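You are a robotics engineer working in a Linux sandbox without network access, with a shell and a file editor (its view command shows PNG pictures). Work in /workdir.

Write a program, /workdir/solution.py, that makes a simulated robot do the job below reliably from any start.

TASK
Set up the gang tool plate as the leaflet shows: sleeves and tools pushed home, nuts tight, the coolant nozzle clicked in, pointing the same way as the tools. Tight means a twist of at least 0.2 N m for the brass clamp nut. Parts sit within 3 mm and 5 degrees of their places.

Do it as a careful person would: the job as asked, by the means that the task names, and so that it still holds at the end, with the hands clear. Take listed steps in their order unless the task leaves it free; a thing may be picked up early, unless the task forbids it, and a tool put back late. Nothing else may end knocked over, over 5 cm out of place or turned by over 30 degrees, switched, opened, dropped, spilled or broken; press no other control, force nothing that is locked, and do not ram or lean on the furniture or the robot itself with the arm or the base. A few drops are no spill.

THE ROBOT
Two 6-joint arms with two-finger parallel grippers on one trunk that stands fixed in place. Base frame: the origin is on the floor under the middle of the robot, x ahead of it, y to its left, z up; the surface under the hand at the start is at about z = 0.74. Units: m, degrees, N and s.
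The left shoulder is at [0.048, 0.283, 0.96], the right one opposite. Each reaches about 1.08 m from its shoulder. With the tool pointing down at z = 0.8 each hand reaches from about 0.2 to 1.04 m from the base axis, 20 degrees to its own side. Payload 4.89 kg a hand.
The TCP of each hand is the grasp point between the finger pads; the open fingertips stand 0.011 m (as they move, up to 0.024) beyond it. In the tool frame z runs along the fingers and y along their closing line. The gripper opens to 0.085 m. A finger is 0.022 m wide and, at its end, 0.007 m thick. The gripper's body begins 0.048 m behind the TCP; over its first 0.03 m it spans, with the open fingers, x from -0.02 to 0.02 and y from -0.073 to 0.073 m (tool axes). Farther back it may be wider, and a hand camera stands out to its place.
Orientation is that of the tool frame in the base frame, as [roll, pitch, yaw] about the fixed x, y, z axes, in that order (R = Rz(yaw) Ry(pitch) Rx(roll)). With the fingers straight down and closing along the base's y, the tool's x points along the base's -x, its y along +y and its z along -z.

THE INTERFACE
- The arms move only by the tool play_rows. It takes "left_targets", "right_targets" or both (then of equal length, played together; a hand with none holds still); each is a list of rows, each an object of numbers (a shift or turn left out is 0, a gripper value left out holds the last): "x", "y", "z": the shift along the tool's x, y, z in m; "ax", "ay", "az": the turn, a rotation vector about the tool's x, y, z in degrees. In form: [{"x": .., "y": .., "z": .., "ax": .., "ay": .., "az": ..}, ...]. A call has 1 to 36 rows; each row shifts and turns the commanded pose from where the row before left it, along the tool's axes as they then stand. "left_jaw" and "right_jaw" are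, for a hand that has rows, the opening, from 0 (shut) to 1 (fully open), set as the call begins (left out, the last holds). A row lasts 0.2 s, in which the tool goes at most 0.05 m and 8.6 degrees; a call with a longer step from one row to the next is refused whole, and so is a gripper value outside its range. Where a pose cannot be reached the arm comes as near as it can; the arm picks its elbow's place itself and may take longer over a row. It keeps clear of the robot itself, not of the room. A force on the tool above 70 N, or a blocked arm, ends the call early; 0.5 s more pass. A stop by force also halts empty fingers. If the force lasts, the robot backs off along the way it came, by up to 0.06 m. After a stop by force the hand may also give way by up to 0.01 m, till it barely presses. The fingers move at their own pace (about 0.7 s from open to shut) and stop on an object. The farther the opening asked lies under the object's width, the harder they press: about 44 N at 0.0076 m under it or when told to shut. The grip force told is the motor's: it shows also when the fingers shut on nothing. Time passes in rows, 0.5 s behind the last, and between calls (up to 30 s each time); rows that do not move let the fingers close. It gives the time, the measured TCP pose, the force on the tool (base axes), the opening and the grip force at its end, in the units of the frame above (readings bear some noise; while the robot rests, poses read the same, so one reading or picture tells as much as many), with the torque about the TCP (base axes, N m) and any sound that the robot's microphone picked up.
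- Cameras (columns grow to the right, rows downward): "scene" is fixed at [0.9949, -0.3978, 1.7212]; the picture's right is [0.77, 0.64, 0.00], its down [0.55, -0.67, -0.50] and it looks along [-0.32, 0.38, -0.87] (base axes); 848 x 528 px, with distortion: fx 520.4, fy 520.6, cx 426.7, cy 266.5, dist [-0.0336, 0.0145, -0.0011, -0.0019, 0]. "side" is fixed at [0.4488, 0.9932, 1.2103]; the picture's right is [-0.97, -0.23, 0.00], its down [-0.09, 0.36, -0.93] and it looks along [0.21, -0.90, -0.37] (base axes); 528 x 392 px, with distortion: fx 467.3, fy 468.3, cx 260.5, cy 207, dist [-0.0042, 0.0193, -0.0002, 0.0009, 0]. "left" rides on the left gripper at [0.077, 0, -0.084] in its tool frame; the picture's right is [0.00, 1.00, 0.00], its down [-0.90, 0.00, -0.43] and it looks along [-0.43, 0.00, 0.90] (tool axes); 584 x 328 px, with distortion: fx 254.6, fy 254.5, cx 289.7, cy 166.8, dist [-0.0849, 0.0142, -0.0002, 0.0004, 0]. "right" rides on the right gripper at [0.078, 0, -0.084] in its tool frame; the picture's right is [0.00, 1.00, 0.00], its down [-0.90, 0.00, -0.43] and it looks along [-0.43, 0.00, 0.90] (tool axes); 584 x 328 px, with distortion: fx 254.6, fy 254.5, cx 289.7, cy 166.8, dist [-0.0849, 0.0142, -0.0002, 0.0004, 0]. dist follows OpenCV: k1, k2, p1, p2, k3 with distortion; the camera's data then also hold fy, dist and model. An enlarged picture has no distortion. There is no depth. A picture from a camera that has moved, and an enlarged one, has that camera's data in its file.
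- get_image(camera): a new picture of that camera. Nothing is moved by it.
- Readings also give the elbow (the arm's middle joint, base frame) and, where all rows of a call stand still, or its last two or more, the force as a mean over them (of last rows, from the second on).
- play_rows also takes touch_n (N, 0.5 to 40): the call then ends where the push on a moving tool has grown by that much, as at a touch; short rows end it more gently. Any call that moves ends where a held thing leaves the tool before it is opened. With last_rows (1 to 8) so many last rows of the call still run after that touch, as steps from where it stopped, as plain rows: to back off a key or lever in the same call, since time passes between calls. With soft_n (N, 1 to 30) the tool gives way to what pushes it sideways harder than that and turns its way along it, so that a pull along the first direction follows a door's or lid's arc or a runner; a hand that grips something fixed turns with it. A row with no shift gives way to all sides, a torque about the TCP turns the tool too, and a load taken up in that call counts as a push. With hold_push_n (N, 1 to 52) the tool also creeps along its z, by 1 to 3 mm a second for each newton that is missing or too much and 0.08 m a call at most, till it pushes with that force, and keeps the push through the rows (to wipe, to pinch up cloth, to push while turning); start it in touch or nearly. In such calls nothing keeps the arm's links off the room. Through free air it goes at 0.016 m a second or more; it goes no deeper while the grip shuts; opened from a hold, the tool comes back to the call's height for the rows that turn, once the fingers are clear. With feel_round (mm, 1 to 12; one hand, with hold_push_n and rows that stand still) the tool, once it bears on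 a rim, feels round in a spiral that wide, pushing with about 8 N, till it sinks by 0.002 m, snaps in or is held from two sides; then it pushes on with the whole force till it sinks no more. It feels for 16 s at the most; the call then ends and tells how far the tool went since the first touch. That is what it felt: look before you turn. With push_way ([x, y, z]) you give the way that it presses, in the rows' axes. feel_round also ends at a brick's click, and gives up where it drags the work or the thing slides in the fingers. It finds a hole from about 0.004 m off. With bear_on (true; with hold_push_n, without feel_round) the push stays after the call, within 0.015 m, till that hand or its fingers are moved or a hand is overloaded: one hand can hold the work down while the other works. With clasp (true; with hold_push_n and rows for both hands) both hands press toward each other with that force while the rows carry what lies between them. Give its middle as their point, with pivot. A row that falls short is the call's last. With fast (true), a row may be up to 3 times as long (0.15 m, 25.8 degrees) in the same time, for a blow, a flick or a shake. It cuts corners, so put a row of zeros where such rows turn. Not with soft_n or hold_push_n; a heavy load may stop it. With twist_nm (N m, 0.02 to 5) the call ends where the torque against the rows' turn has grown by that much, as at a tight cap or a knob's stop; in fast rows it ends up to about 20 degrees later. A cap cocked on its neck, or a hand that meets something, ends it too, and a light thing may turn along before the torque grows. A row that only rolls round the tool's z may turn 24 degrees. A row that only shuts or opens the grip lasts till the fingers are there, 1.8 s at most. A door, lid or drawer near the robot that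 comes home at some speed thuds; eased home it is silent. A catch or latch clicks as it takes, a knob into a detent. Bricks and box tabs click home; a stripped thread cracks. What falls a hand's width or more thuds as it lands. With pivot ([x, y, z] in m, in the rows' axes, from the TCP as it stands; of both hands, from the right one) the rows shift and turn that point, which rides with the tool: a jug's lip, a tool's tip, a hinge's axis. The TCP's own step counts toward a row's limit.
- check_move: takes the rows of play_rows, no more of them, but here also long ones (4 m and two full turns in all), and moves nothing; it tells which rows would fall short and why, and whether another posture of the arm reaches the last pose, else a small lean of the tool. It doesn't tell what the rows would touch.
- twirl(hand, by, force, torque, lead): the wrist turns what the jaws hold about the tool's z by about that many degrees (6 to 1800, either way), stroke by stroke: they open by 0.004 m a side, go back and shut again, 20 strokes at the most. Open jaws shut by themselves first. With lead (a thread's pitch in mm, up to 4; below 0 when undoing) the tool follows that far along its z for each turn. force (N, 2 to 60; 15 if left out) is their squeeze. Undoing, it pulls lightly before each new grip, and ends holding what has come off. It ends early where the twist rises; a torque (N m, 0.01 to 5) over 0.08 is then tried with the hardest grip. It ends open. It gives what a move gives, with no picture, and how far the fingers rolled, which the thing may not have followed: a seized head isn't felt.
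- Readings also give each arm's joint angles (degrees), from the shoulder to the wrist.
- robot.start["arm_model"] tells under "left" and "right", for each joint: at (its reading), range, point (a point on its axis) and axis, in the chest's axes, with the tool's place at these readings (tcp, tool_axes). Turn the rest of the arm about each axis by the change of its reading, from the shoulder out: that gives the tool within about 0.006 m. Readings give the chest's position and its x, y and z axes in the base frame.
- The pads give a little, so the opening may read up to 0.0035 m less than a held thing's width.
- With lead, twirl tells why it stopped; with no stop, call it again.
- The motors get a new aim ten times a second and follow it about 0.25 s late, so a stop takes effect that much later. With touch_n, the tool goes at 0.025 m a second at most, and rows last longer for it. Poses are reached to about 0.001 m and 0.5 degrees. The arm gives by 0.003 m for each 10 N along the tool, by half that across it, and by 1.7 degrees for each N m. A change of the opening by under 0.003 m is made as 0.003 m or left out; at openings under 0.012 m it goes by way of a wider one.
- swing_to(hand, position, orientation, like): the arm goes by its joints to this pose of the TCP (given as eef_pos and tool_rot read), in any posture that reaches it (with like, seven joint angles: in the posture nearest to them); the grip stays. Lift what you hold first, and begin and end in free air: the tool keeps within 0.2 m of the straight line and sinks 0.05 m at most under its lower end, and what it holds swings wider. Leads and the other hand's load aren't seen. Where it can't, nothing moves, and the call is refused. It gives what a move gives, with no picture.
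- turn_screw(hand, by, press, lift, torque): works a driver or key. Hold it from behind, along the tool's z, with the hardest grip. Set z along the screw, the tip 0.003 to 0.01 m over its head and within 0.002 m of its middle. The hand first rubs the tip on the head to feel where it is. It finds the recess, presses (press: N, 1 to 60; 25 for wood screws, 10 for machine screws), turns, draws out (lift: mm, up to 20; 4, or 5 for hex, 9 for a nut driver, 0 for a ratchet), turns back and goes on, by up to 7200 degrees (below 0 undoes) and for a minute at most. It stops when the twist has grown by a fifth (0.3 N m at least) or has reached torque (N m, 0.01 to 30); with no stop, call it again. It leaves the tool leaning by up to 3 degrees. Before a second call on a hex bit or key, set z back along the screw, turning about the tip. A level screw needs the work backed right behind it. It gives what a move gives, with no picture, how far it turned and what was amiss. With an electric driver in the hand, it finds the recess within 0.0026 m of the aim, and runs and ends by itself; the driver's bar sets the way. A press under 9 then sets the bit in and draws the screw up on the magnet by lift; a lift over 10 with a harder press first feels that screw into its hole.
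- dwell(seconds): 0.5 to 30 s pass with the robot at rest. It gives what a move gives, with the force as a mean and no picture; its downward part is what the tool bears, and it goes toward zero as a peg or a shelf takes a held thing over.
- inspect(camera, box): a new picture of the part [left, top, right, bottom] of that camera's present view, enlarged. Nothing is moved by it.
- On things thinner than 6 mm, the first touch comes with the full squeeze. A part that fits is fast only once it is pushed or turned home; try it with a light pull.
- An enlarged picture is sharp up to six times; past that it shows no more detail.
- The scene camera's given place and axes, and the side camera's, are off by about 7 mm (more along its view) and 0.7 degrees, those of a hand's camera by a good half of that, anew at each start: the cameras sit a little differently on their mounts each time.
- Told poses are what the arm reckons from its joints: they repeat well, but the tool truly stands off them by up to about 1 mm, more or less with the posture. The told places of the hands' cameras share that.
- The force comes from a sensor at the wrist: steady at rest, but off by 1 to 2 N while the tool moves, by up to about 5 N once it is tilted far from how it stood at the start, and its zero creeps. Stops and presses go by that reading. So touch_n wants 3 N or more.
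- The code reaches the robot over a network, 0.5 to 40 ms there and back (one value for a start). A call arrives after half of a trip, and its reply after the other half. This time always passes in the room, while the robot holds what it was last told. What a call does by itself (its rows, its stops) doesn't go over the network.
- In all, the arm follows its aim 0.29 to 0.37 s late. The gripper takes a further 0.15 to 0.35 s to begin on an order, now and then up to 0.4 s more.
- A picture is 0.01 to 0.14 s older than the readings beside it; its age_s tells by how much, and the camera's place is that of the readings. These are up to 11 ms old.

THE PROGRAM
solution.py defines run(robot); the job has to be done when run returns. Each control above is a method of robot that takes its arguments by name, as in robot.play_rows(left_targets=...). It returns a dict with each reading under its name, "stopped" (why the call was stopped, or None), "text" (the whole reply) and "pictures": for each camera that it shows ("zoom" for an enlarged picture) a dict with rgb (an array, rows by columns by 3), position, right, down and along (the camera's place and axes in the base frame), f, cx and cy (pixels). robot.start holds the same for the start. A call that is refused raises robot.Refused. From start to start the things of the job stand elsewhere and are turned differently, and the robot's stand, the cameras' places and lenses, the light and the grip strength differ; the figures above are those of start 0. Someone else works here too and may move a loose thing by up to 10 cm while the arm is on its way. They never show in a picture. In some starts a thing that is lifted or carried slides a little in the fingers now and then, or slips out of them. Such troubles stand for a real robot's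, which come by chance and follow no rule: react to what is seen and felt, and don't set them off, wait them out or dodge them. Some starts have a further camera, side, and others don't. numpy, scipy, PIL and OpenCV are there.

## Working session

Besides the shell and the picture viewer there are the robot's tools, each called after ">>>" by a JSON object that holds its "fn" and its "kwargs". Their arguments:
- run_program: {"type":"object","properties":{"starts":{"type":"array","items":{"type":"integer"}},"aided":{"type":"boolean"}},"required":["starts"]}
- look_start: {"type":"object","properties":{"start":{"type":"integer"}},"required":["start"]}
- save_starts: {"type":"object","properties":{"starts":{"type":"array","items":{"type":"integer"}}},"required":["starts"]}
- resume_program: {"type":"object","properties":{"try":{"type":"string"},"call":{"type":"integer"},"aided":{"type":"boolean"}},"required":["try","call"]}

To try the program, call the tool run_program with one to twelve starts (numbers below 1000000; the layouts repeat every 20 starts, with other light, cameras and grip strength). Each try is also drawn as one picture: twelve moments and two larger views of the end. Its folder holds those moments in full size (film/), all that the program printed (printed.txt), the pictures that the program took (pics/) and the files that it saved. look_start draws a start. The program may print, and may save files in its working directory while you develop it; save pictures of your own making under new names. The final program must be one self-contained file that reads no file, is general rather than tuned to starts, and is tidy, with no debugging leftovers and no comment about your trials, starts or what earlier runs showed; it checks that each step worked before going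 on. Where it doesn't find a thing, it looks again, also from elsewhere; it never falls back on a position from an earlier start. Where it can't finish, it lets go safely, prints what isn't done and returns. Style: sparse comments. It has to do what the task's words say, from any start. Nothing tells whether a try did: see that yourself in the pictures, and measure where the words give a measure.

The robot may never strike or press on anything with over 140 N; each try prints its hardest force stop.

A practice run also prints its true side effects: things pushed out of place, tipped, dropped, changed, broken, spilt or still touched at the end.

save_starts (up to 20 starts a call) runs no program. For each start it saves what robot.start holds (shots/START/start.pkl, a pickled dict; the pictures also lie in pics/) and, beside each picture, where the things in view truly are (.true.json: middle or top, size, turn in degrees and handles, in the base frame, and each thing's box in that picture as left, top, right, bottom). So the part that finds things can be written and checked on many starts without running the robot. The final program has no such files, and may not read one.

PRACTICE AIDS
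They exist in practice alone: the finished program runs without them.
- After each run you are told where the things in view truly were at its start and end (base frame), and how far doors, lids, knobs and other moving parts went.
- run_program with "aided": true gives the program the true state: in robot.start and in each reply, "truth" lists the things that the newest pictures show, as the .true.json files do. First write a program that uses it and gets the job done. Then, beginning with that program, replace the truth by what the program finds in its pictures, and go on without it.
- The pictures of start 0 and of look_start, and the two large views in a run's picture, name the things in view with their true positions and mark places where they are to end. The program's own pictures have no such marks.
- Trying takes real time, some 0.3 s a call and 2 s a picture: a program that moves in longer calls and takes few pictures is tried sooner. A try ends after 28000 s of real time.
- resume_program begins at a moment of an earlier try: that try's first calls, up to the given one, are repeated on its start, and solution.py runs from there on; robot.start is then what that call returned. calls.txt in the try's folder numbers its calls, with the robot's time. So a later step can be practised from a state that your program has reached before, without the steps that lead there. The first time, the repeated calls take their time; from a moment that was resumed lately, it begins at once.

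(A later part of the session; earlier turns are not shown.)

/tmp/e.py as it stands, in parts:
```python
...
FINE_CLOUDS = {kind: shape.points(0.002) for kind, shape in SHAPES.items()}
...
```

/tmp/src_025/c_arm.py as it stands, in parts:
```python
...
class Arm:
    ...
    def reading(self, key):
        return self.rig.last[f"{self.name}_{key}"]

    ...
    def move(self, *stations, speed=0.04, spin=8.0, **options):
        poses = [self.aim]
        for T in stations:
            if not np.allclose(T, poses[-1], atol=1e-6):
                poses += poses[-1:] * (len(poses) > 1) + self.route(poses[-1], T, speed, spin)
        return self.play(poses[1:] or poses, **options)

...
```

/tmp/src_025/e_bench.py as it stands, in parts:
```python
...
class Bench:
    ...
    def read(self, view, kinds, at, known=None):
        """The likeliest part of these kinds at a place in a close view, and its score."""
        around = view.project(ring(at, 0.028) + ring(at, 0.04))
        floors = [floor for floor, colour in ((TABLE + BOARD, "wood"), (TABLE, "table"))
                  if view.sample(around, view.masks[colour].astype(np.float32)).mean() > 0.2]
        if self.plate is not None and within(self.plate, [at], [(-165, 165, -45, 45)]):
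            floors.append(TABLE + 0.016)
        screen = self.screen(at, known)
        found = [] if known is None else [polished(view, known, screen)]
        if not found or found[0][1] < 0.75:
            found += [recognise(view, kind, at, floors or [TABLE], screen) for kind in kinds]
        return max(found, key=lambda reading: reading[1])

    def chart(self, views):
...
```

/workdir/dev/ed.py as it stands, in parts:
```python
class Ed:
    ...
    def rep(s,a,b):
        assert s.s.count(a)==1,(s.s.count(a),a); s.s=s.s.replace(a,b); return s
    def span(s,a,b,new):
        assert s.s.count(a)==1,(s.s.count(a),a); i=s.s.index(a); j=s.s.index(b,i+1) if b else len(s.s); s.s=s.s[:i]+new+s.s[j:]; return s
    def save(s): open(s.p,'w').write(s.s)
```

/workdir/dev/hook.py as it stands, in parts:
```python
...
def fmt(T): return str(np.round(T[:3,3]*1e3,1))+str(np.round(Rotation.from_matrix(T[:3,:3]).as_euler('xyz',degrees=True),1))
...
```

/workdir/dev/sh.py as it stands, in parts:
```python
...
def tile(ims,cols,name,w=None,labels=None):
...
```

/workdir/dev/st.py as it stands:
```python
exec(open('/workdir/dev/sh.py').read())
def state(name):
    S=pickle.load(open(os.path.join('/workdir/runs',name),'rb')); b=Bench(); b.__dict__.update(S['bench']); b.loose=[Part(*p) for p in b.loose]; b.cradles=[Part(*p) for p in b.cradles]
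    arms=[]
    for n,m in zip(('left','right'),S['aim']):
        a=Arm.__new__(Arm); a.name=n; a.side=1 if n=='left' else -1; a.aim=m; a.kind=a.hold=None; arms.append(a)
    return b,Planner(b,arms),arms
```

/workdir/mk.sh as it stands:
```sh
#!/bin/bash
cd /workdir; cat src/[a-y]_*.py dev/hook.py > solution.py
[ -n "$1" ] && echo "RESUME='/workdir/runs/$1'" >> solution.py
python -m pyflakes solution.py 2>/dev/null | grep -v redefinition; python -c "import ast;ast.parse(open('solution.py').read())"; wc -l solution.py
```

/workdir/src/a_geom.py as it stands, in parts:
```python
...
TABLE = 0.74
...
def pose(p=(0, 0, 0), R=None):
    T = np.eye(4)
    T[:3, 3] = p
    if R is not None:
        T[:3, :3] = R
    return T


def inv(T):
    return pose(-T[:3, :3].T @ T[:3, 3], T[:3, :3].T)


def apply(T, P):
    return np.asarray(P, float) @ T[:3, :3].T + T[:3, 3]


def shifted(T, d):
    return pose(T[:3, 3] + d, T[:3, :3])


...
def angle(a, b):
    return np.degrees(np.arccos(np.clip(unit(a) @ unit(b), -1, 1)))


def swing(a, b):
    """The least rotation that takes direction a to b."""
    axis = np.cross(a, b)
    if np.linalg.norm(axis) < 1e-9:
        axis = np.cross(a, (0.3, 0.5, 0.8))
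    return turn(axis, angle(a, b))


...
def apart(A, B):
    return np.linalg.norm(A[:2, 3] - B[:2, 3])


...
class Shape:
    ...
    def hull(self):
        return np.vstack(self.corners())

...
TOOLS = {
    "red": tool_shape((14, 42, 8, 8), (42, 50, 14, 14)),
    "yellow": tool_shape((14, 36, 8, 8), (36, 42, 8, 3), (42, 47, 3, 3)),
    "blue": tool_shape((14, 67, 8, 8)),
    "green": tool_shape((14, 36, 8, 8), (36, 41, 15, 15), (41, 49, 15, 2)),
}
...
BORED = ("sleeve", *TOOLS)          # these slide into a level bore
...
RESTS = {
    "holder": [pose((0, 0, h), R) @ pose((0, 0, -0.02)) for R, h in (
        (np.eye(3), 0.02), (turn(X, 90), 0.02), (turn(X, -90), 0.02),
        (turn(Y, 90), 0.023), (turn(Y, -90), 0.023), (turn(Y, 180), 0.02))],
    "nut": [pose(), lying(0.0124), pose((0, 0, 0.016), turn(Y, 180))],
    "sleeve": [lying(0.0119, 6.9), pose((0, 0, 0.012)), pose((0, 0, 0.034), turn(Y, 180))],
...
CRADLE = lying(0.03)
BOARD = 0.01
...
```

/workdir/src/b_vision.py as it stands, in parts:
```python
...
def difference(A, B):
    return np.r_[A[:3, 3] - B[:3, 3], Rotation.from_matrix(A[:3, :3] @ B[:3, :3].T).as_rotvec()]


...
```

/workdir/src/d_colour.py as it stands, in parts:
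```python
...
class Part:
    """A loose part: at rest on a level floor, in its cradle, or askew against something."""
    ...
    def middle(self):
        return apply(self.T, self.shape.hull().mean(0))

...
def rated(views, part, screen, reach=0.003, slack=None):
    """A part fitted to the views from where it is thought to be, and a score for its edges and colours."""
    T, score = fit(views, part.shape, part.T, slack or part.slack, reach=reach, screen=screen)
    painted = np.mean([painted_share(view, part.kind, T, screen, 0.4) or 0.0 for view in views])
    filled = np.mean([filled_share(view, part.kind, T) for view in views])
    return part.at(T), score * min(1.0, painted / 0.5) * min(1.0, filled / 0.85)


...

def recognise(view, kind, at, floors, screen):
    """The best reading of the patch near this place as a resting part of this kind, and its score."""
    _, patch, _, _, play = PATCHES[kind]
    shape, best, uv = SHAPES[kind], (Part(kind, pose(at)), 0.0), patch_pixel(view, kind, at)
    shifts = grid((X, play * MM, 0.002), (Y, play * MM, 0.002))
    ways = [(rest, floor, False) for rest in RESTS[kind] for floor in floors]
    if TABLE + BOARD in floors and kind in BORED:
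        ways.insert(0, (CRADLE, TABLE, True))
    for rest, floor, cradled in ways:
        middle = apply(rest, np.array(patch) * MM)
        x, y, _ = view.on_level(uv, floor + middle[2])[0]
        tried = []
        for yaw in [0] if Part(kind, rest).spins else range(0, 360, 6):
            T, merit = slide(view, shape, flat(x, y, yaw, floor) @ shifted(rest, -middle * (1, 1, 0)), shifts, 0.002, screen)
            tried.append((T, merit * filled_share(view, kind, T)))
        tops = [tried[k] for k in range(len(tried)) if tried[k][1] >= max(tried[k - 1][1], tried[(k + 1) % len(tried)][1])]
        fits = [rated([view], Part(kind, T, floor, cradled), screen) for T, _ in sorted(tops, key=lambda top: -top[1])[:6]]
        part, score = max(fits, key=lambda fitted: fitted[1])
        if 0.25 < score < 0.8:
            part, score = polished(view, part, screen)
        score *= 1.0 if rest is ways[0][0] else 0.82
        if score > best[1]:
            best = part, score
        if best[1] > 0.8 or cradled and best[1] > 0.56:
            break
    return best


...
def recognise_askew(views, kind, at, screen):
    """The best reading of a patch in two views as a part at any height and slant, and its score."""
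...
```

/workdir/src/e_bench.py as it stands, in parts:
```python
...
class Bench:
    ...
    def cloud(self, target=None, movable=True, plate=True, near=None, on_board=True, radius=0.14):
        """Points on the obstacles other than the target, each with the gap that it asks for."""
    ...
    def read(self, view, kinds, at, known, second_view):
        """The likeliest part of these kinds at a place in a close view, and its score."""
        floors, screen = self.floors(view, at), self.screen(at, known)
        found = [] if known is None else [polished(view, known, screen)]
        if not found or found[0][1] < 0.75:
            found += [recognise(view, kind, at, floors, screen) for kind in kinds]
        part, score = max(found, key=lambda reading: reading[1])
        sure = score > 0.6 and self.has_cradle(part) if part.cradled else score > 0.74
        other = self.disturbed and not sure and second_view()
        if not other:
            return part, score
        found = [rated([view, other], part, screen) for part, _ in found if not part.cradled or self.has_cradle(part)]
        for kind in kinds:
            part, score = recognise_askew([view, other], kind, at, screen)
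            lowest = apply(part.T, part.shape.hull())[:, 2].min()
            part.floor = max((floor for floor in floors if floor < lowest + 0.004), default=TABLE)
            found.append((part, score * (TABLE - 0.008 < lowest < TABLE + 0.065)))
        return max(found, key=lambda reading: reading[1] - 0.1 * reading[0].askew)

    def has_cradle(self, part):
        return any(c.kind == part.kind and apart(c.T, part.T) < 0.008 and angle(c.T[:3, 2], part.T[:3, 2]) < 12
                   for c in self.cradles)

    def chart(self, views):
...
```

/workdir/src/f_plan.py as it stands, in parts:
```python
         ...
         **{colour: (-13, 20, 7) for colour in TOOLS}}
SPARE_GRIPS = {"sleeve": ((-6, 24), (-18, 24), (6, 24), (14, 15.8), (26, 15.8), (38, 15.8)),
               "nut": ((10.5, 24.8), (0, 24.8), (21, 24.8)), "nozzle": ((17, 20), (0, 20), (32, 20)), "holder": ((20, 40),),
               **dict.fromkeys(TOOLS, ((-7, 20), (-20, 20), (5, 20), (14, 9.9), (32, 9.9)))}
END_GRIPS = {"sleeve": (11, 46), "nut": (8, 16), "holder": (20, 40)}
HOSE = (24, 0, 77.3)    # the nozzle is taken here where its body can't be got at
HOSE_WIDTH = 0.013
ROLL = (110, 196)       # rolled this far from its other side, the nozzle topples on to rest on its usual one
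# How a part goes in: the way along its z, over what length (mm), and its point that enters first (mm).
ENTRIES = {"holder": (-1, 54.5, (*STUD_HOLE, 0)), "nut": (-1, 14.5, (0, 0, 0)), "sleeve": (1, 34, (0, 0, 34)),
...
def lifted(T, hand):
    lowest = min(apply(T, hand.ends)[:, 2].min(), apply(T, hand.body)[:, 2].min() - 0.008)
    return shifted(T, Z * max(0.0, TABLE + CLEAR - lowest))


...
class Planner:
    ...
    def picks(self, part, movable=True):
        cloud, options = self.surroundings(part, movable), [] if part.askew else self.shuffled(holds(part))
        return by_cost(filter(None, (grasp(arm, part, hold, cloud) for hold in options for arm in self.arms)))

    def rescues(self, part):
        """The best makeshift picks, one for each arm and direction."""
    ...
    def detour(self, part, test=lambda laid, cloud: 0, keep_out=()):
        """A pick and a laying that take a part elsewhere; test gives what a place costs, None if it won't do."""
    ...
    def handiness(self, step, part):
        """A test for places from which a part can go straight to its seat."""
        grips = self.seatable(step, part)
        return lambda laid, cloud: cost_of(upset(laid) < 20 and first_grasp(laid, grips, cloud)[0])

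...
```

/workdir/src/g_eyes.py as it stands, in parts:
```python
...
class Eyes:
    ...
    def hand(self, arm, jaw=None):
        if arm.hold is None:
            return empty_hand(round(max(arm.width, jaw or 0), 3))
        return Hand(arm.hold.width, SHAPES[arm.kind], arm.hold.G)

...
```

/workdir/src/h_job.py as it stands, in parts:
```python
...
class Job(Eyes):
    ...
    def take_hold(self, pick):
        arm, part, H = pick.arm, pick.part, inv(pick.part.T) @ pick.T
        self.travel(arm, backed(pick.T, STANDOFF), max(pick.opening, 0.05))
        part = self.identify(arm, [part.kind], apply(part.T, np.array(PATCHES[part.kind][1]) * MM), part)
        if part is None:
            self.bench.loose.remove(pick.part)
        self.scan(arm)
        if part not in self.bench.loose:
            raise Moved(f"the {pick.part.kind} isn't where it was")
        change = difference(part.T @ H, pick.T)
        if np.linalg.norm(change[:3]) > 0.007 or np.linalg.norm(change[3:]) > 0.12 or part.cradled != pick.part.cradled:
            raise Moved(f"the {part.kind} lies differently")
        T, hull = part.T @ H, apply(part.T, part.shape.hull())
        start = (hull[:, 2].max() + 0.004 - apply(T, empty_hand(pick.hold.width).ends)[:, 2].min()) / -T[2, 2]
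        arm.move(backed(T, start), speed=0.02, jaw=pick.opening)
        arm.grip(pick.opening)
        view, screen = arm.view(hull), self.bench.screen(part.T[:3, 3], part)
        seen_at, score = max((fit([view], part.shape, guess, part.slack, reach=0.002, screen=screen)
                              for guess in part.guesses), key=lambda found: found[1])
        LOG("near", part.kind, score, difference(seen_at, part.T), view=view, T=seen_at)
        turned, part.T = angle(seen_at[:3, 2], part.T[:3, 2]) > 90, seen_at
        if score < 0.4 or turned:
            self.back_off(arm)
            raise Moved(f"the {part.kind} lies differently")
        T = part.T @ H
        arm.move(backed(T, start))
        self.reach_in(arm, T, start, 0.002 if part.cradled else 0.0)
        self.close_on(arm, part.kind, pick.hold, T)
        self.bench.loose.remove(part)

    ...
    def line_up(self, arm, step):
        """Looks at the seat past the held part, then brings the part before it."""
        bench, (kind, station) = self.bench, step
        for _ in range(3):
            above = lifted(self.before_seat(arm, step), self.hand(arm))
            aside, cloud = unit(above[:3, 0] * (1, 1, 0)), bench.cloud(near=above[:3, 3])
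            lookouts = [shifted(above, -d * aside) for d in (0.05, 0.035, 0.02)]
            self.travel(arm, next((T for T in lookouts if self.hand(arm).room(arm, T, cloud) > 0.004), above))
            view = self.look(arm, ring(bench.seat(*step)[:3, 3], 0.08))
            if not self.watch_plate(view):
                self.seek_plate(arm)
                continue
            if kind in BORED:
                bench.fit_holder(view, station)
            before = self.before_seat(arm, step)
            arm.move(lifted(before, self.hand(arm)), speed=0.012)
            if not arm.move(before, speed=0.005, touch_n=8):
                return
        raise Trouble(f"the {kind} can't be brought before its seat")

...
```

```bash
cd /workdir && awk '{for(i=1;i<=2;i++) if($i ~ /^c[0-9]+$/){n=substr($i,2)+0; if(n>=535&&n<=640) print}}' v/mock7/log.txt | cut -c1-150 | head -50
```

```text
154 c536 t732 plate 0.873 [0.2 0.  0. ][0.  0.  0.1]
155 c536 t732 measure ('nut', 1) 0.845 0.974 [ 0.1 -0.1  0.7][0. 0. 0.]
    c536 t732 pick ('nut', 2) left 0.00615
156 c540 t735 glance 30.2
157 c541 t735 identify ['nut'] [0.797 0.503 0.751] nut[797.1 503.1 740.6][   0.     1.5 -157.3]0.74A 0.857
    c542 t735 moved ('nut', 2) the nut lies differently
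    c542 t735 detour nut left [592.8 322.  768. ][180.   -0.  174.5] [595.3 325.  767.6][180.   -1.2 180. ]
158 c544 t737 identify ['nut'] [0.593 0.322 0.751] nut[592.9 322.  740.5][  0.    0.9 174.2]0.74A 0.843
159 c548 t738 near nut 1 [-0.1  0.   0.6][-0.1 -0.6 -0. ]
    c551 t739 reach_in 2.73e-05 None
    c552 t740 closed nut 0.0243 [-0.  0.  0.][ 0. -0.  0.]
160 c556 t743 held nut 0.913 [ 0.3  0.  -0.2][0.  0.1 0. ]
    c561 t746 moved ('nut', 2) a part has been laid somewhere else
    c561 t746 pick ('nut', 2) left 0.2
161 c565 t747 glance 29.5
162 c566 t748 identify ['nut'] [0.595 0.325 0.751] nut[595.4 324.8 740.6][  0.    1.5 107.9]0.74A 0.899
    c567 t748 moved ('nut', 2) the nut lies differently
    c567 t748 detour nut left [795.9 502.6 765.6][ 180.     3.  -157.3] [769.4 524.8 765. ][ 180.     1.5 -165. ]
163 c569 t749 identify ['nut'] [0.797 0.503 0.752] nut[797.1 503.1 740.7][   0.     1.7 -156.5]0.74A 0.941
164 c573 t750 near nut 0.996 [-0.4 -0.2  0.4][-0.1  0.3  0.1]
    c576 t752 reach_in 4.52e-05 None
    c577 t752 closed nut 0.0243 [0.1 0.  0. ][-0.   0.1 -0. ]
165 c581 t756 held nut 0.889 [ 0.2  0.  -0.1][ 0.   0.1 -0. ]
    c586 t759 moved ('nut', 2) a part has been laid somewhere else
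166 c588 t762 plate 0.819 [-0.1  0.1  0. ][ 0.  0. -0.]
167 c588 t762 measure ('nut', 2) 0.184 0 [ 0.  -0.  -0.4][0. 0. 0.]
    c588 t762 pick ('nut', 2) left 0.0511
168 c592 t765 glance 30.2
169 c593 t766 identify ['nut'] [0.77  0.525 0.751] nut[770.7 525.3 740.7][   0.     1.5 -172.9]0.74A 0.855
    c594 t766 moved ('nut', 2) the nut lies differently
170 c596 t769 plate 0.791 [-0.1 -0.1  0. ][ 0.  0. -0.]
171 c596 t769 measure ('nut', 2) 0.173 0 [ 0.   0.  -0.1][0. 0. 0.]
    c596 t769 detour nut left [599.1 325.6 767.7][-178.5  -13.1 -177.4] [599.  325.  767.1][180.  -13.5 180. ]
172 c598 t771 identify ['nut'] [0.595 0.325 0.752] nut[595.3 324.7 740.7][  0.    1.2 129.8]0.74A 0.973
    c599 t771 moved ('nut', 2) the nut lies differently
173 c601 t773 plate 0.795 [-0.  0.  0.][ 0.  0. -0.]
174 c601 t773 measure ('nut', 2) 0.18 0 [-0.   0.   0.3][-0. -0.  0.]
    c601 t773 detour nut left [770.4 525.2 768.3][ 180.    -0.  -172.9] [770.4 525.1 767.6][ 180.    -1.5 -165. ]
175 c603 t776 identify ['nut'] [0.77  0.525 0.752] nut[770.5 525.2 740.8][   0.     1.5 -173.2]0.74A 0.855
176 c607 t776 near nut 0.995 [-0.4 -0.1  0.5][-0.1  0.1 -0.1]
    c610 t778 reach_in 4.31e-05 None
    c611 t778 closed nut 0.0243 [-0.1  0.   0. ][-0.  -0.1 -0. ]
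177 c615 t782 held nut 0.853 [ 0.3  0.  -0.2][0.  0.1 0. ]
    c620 t785 moved ('nut', 2) a part has been laid somewhere else
178 c622 t788 plate 0.791 [0.1 0.  0. ][0. 0. 0.]
179 c622 t788 measure ('nut', 2) 0.192 0 [ 0.   0.  -0.2][0. 0. 0.]
    c622 t788 pick ('nut', 2) left 1.16
180 c624 t791 identify ['nut'] [0.77  0.525 0.751] nut[770.5 525.1 740.1][ 0. -0. -0.]0.74 0.75
181 c625 t791 gone nozzle [703.5 374.6 750. ][ 89.8   7.8 109.9]
182 c628 t792 near nut 1 [-0.5 -0.1  1.4][ 0.1 -0.4 -0. ]
```

```bash
cd /workdir && cat dev/ed.py && cat > /tmp/e1.py <<'E'
exec(open('/workdir/dev/ed.py').read())
e=Ed('d_colour.py')
e.rep('''    ways = [(rest, floor, False) for rest in RESTS[kind] for floor in floors]
    if TABLE + BOARD in floors and kind in BORED:
        ways.insert(0, (CRADLE, TABLE, True))
    for rest, floor, cradled in ways:
''','''    ways = ways_to_rest(kind, floors)
    for rest, floor, cradled in ways:
''')
e.rep('''def recognise(view, kind''','''def ways_to_rest(kind, floors):
    cradled = [(CRADLE, TABLE, True)] * (TABLE + BOARD in floors and kind in BORED)
    return cradled + [(rest, floor, False) for rest in RESTS[kind] for floor in floors]


def settled(part, floors):
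    """The resting part that an askew one is as good as; the same part if there is none."""
    for rest, floor, cradled in ways_to_rest(part.kind, floors):
        up, centre = part.T[:3, :3] @ rest[2, :3], pose(part.middle)
        T = centre @ pose(R=swing(up, Z)) @ inv(centre) @ part.T
        drop = T[2, 3] - floor - rest[2, 3]
        if angle(up, Z) < 5 and abs(drop) < 0.003:
            return Part(part.kind, shifted(T, -drop * Z), floor, cradled)
    return part


def recognise(view, kind''')
e.save()
e=Ed('e_bench.py')
e.rep('''            found.append((part, score * (TABLE - 0.008 < lowest < TABLE + 0.065)))
''','''            found.append((settled(part, floors), score * (TABLE - 0.008 < lowest < TABLE + 0.065) - 0.1))
''')
e.rep('''        return max(found, key=lambda reading: reading[1] - 0.1 * reading[0].askew)
''','''        return max(found, key=lambda reading: reading[1])
''')
e.save()
e=Ed('h_job.py')
e.rep('''        change = difference(part.T @ H, pick.T)
''','''        if part.spins and pick.part.spins:
            part.T[:3, :3] = swing(pick.part.T[:3, 2], part.T[:3, 2]) @ pick.part.T[:3, :3]
        change = difference(part.T @ H, pick.T)
''')
e.rep('''            arm.move(lifted(before, self.hand(arm)), speed=0.012)
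            if not arm.move(before, speed=0.005, touch_n=8):
''','''            stopped = arm.move(lifted(before, self.hand(arm)), speed=0.012)
            if not (stopped or arm.move(before, speed=0.005, touch_n=8)):
''')
e.save()
E
python /tmp/e1.py; cat dev/ask.py
```

```text
class Ed:
    def __init__(s,p): s.p='/workdir/src/'+p; s.s=open(s.p).read()
    def rep(s,a,b):
        assert s.s.count(a)==1,(s.s.count(a),a); s.s=s.s.replace(a,b); return s
    def span(s,a,b,new):
        assert s.s.count(a)==1,(s.s.count(a),a); i=s.s.index(a); j=s.s.index(b,i+1) if b else len(s.s); s.s=s.s[:i]+new+s.s[j:]; return s
    def save(s): open(s.p,'w').write(s.s)
exec(open('/workdir/dev/st.py').read())
import time
# ask.py RUN st:n[:m],...  re-reads identify views with a disturbed bench (m: second view, default n-1)
ims=[];lab=[]
for spec in sys.argv[2].split(','):
    st,n,m=(list(map(int,spec.split(':')))+[None])[:3]; run=f'{sys.argv[1]}_start{st}'; v=lv(run,n); w=lv(run,m or n-1); a=v.extra['args']; sc=v.extra['scene']
    b=Bench(); b.plate=sc['plate']; b.mounted=sc['mounted']; b.disturbed=True
    first=sorted(glob.glob(f'/workdir/runs/{run}/state_*.pkl'),key=lambda s:int(s.split('_')[-1][:-4]))[0]
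    b.cradles=[p for p in state(first)[0].loose if p.cradled]
    kinds,at=(a[0],a[1]) if isinstance(a[0],list) else ([a[0]],v.extra['T'][:3,3])
    b.loose=[Part(k,T) for k,T in sc['loose'] if k not in kinds or np.linalg.norm(T[:3,3]-at)>0.03]
    t=time.time(); p,s=b.read(v,kinds,at,None,lambda:w)
    print(spec,p.kind,(p.middle*1e3).round(1),'yaw %.1f polar %.1f'%(heading(p.T[:3,2]),angle(p.T[:3,2],Z)),p.floor,'C'*p.cradled+'A'*p.askew,'%.2f'%s,'%.0fs'%(time.time()-t),'%.0fdeg'%angle(v.eye-at,w.eye-at))
    ims+=[overlay(u,[(p.shape,p.T)]) for u in (v,w)]; lab+=[spec,'']
tile(ims,4,'v/a.png',labels=lab,w=1600)
```

```bash
cd /workdir && cat > /tmp/e1.py <<'E'
exec(open('/workdir/dev/ed.py').read())
e=Ed('e_bench.py')
e.span('''        found = [rated([view, other], part, screen)''','''    def has_cradle''','''        found = [rated([view, other], part, screen) for part, _ in found if self.borne(part)]
        least = max((score for _, score in found), default=0.0) + 0.1
        for kind in kinds:
            part, score = recognise_askew([view, other], kind, at, screen)
            lowest = apply(part.T, part.shape.hull())[:, 2].min()
            part.floor = max((floor for floor in floors if floor < lowest + 0.004), default=TABLE)
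            found.append((next(filter(self.borne, settled(part, floors)), part),
                          score * (score > least and TABLE - 0.008 < lowest < TABLE + 0.065)))
        return max(found, key=lambda reading: reading[1])

''')
e.rep('''    def has_cradle(self, part):
        return any(c.kind == part.kind and apart(c.T, part.T) < 0.008 and angle(c.T[:3, 2], part.T[:3, 2]) < 12
                   for c in self.cradles)
''','''    def borne(self, part):
        """False for a part that is read as lying in a cradle where there is none."""
        return not part.cradled or any(c.kind == part.kind and apart(c.T, part.T) < 0.008
                                       and angle(c.T[:3, 2], part.T[:3, 2]) < 12 for c in self.cradles)
''')
e.rep("sure = score > 0.6 and self.has_cradle(part) if part.cradled else score > 0.74","sure = self.borne(part) and score > (0.6 if part.cradled else 0.74)")
e.save()
e=Ed('d_colour.py')
e.span('def settled(','def recognise(view','''def settled(part, floors):
    """The resting parts that an askew one is as good as."""
    for rest, floor, cradled in ways_to_rest(part.kind, floors):
        up, centre = part.T[:3, :3] @ rest[2, :3], pose(part.middle)
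        T = centre @ pose(R=swing(up, Z)) @ inv(centre) @ part.T
        drop = T[2, 3] - floor - rest[2, 3]
        if angle(up, Z) < 5 and abs(drop) < 0.003:
            yield Part(part.kind, shifted(T, -drop * Z), floor, cradled)


''')
e.save()
E
python /tmp/e1.py; grep -n has_cradle src/*; ./mk.sh; export OMP_NUM_THREADS=1; (timeout 560 python dev/mock.py 3 1 0.003 0.01 > /tmp/m3.txt 2>&1 & timeout 560 python dev/mock.py 7 2 0.003 0.01 > /tmp/m7.txt 2>&1; wait); tail -n 8 /tmp/m3.txt /tmp/m7.txt; grep -hE "DROPPED|MOVED| (trouble|recovery|moved) " v/mock3/log.txt v/mock7/log.txt | cut -c1-120
```

```text
2598 solution.py
==> /tmp/m3.txt <==
The gang tool plate is set up.
calls 782 t 1248.2000000000148 real 216 fail {'hol0': 0.3, 'sle0': 2, 'sle2': 0.3, 'sle3': 0.3, 'stage': 0.5, 'nut3': 0.3, 'noz0': 0.3}
layout 3 on 17 {}

==> /tmp/m7.txt <==
The gang tool plate is set up.
calls 718 t 1166.2000000000185 real 208 fail {'hol2': 0.3, 'gre3': 1.3, 'stage': 0.5, 'noz0': 0.3}
layout 7 on 17 {}
    c101 t45 moved ('holder', 0) the plate has been moved to where there is room
DROPPED sleeve [614.5 214.4 751.9][180.   83.1  81.5]
    c211 t152 trouble ('sleeve', 0) the sleeve has slipped out of the fingers
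DROPPED sleeve [ 753.8 -503.9  752. ][  0.    0.  -13.4]
    c238 t170 trouble ('sleeve', 0) the sleeve has slipped out of the fingers
    c358 t275 moved ('sleeve', 2) a part has been laid somewhere else
    c403 t326 moved ('sleeve', 3) a part has been laid somewhere else
    c684 t1006 moved ('nut', 3) a part has been laid somewhere else
    c743 t1201 moved ('nozzle', 0) a part has been laid somewhere else
MOVED holder
    c137 t80 moved ('holder', 2) the holder isn't where it was
DROPPED green [682.1 -56.6 750. ][85.8 90.   0. ]
    c428 t351 trouble ('green', 3) the green has slipped out of the fingers
    c453 t367 moved ('green', 3) a part has been laid somewhere else
MOVED nozzle
    c679 t1121 moved ('nozzle', 0) a part has been laid somewhere else
```

```bash
cd /workdir && ls /tmp/cov_*; cat > dev/cov2.py <<'E'
exec(open('/workdir/dev/st.py').read())
import time
def load(f):
    run,c,m,l=pickle.load(open(f,'rb')); b,p,arms=state(f'{run}/state_{c}.pkl'); b.cradles=[x for x in b.loose if x.cradled]; b.disturbed=True; b.mounted=m; b.loose=[Part(*x) for x in l]
    return b,p,arms,b.loose[-1]
def plot(b,q):
    im=np.zeros((300,300,3),np.uint8); C=b.cloud(q,near=q.middle); C=C[np.argsort(C[:,2])]
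    for P,col in((C[:,:3],None),(apply(q.T,FINE_CLOUDS[q.kind]),(255,60,60))):
        for x in P:
            u,v=(150-(x[1]-q.middle[1])*1000,150-(x[0]-q.middle[0])*1000); h=int(np.clip((x[2]-TABLE)*4000,0,255))
            cv2.circle(im,(int(u),int(v)),1,col or (h,h,255-h),-1)
    return im
if __name__=='__main__':
    ims=[];lab=[]
    for n in sys.argv[1:]:
        b,p,arms,q=load(f'/tmp/cov_{n}.pkl'); t=time.time(); r=p.rescues(q)
        try: d=p.detour(q)
        except Trouble: d=None
        print(n,q.kind,fmt(q.T),'picks',len(p.picks(q)),'rescues',len(r),d and (d[0].hold.width,d[0].cost),'%.0fs'%(time.time()-t)); ims.append(plot(b,q)); lab.append(n)
    tile(ims,5,'v/a.png',labels=lab,w=1500)
E
python dev/cov2.py 2_6 2_8 2_16 1_15 2_35
```

```text
/tmp/cov_1_15.pkl
/tmp/cov_2_16.pkl
/tmp/cov_2_35.pkl
/tmp/cov_2_6.pkl
/tmp/cov_2_8.pkl
2_6 green [637.1 -54.9 750. ][-39.7  90.    0. ] picks 0 rescues 0 None 11s
2_8 green [ 554.2 -111.2  750. ][158.6  90.    0. ] picks 0 rescues 0 None 7s
2_16 blue [829.7  94.3 750. ][-110.4   90.     0. ] picks 0 rescues 0 None 8s
1_15 sleeve [ 845.3 -465.5  751.9][-180.    83.1  -49.4] picks 0 rescues 0 None 5s
2_35 green [ 747.3 -590.7  750. ][-51.6  90.    0. ] picks 0 rescues 0 None 4s<sys>:0: UserWarning: Gimbal lock detected. Setting third angle to zero since it is not possible to uniquely determine all angles.
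```

View /workdir/v/a.png

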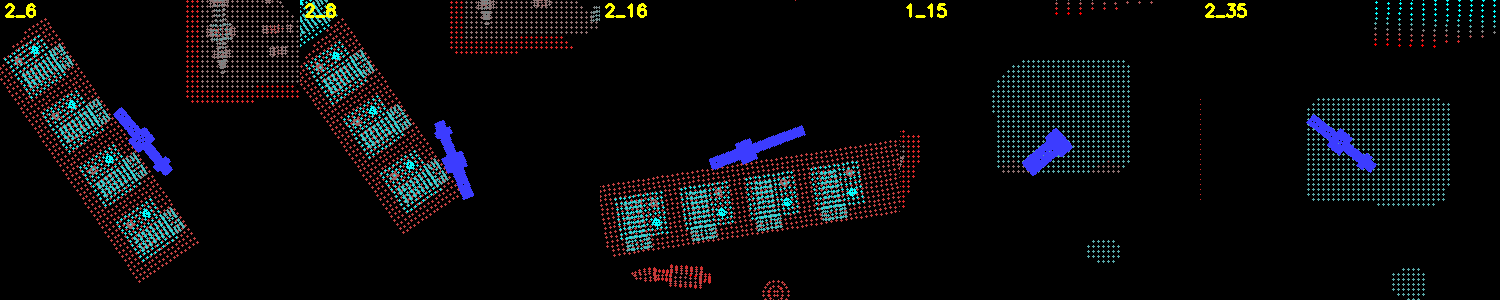

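```bash
cd /workdir && cat > /tmp/e1.py <<'E'
exec(open('/workdir/dev/ed.py').read())
e=Ed('f_plan.py')
e.span('SPARE_GRIPS = {','END_GRIPS','''SPARE_GRIPS = {
    "holder": ((20, 40),),
    "nut": ((10.5, 24.8), (0, 24.8), (21, 24.8)),
    "sleeve": ((-6, 24), (-18, 24), (6, 24), (14, 15.8), (26, 15.8), (38, 15.8)),
    "nozzle": ((17, 20), (0, 20), (32, 20)),
    **dict.fromkeys(TOOLS, ((-7, 20), (-20, 20), (5, 20), (14, 9.9), (-28, 8), (32, 9.9), (-42, 15), (-50, 14), (-60, 8))),
}
''')
e.save()
E
python /tmp/e1.py; python dev/cov2.py 2_6 2_8 2_16 2>/dev/null; cat > /tmp/t.py <<'E'
exec(open('/workdir/dev/cov2.py').read().split("if __name__")[0])
b,p,arms=state('025_start56/state_445.pkl')
first=sorted(glob.glob('/workdir/runs/025_start56/state_*.pkl'),key=lambda s:int(s.split('_')[-1][:-4]))[0]
b.cradles=[x for x in state(first)[0].loose if x.cradled]
for q in b.loose:
    if q.kind=='sleeve':
        print(fmt(q.T),len(p.picks(q)),len(p.rescues(q)))
        try: d=p.detour(q,p.handiness(('sleeve',3),q)); print(d[0].arm.name,fmt(d[0].T),d[0].hold.width,fmt(d[1].T))
        except Trouble as t: print(t)
E
python /tmp/t.py; grep -E " (trouble) " runs/025_start56/log.txt runs/025_start41/log.txt | cut -c1-130 | awk '!s[$1]++ || s[$1]<3'; ls runs/025_start41/state_* runs/025_start56/state_* | sed 's/.*start//' | tr '\n' ' '
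```

```text
2_6 green [637.1 -54.9 750. ][-39.7  90.    0. ] picks 0 rescues 4 (0.008, np.float64(5.798501187287775)) 17s
2_8 green [ 554.2 -111.2  750. ][158.6  90.    0. ] picks 0 rescues 11 (0.014, np.float64(3.2865673243857723)) 9s
2_16 blue [829.7  94.3 750. ][-110.4   90.     0. ] picks 0 rescues 4 (0.008, np.float64(3.9437484321212386)) 11s
[1001.9 -163.6  751.7][180.   81.1  11.3] 0 3
right [ 971.9 -174.4  769.3][ 167.7   14.9 -170.1] 0.0158 [ 744.5 -200.   771.1][-180.   13. -180.]
runs/025_start56/log.txt:    c246 t386 trouble ('sleeve', 1) the sleeve hasn't come down to the table
runs/025_start56/log.txt:    c335 t538 trouble ('sleeve', 3) there is no way to get at a sleeve
runs/025_start41/log.txt:    c255 t410 trouble ('sleeve', 1) the sleeve has slipped out of the fingers
runs/025_start41/log.txt:    c440 t694 trouble ('sleeve', 3) the sleeve or the plate is not to be seen
41/state_1012.pkl 41/state_1042.pkl 41/state_1071.pkl 41/state_1073.pkl 41/state_1076.pkl 41/state_109.pkl 41/state_137.pkl 41/state_167.pkl 41/state_192.pkl 41/state_239.pkl 41/state_255.pkl 41/state_260.pkl 41/state_310.pkl 41/state_375.pkl 41/state_378.pkl 41/state_409.pkl 41/state_440.pkl 41/state_470.pkl 41/state_473.pkl 41/state_504.pkl 41/state_534.pkl 41/state_562.pkl 41/state_564.pkl 41/state_567.pkl 41/state_569.pkl 41/state_577.pkl 41/state_579.pkl 41/state_587.pkl 41/state_589.pkl 41/state_593.pkl 41/state_61.pkl 41/state_622.pkl 41/state_625.pkl 41/state_654.pkl 41/state_657.pkl 41/state_686.pkl 41/state_689.pkl 41/state_719.pkl 41/state_722.pkl 41/state_751.pkl 41/state_754.pkl 41/state_76.pkl 41/state_784.pkl 41/state_787.pkl 41/state_817.pkl 41/state_820.pkl 41/state_851.pkl 41/state_881.pkl 41/state_912.pkl 41/state_915.pkl 41/state_944.pkl 41/state_947.pkl 41/state_976.pkl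 41/state_979.pkl 56/state_105.pkl 56/state_133.pkl 56/state_162.pkl 56/state_190.pkl 56/state_228.pkl 56/state_246.pkl 56/state_255.pkl 56/state_297.pkl 56/state_335.pkl 56/state_339.pkl 56/state_367.pkl 56/state_369.pkl 56/state_373.pkl 56/state_377.pkl 56/state_405.pkl 56/state_407.pkl 56/state_411.pkl 56/state_415.pkl 56/state_443.pkl 56/state_445.pkl 56/state_60.pkl 56/state_75.pkl 
```

```bash
cd /workdir && ./mk.sh && rm -rf /tmp/src_026 && cp -r src /tmp/src_026 && df -h /workdir | tail -1 && du -sh runs
```

```text
2602 solution.py
/dev/vda        252G  8.0G   74G  10% /
6.0G	runs
```

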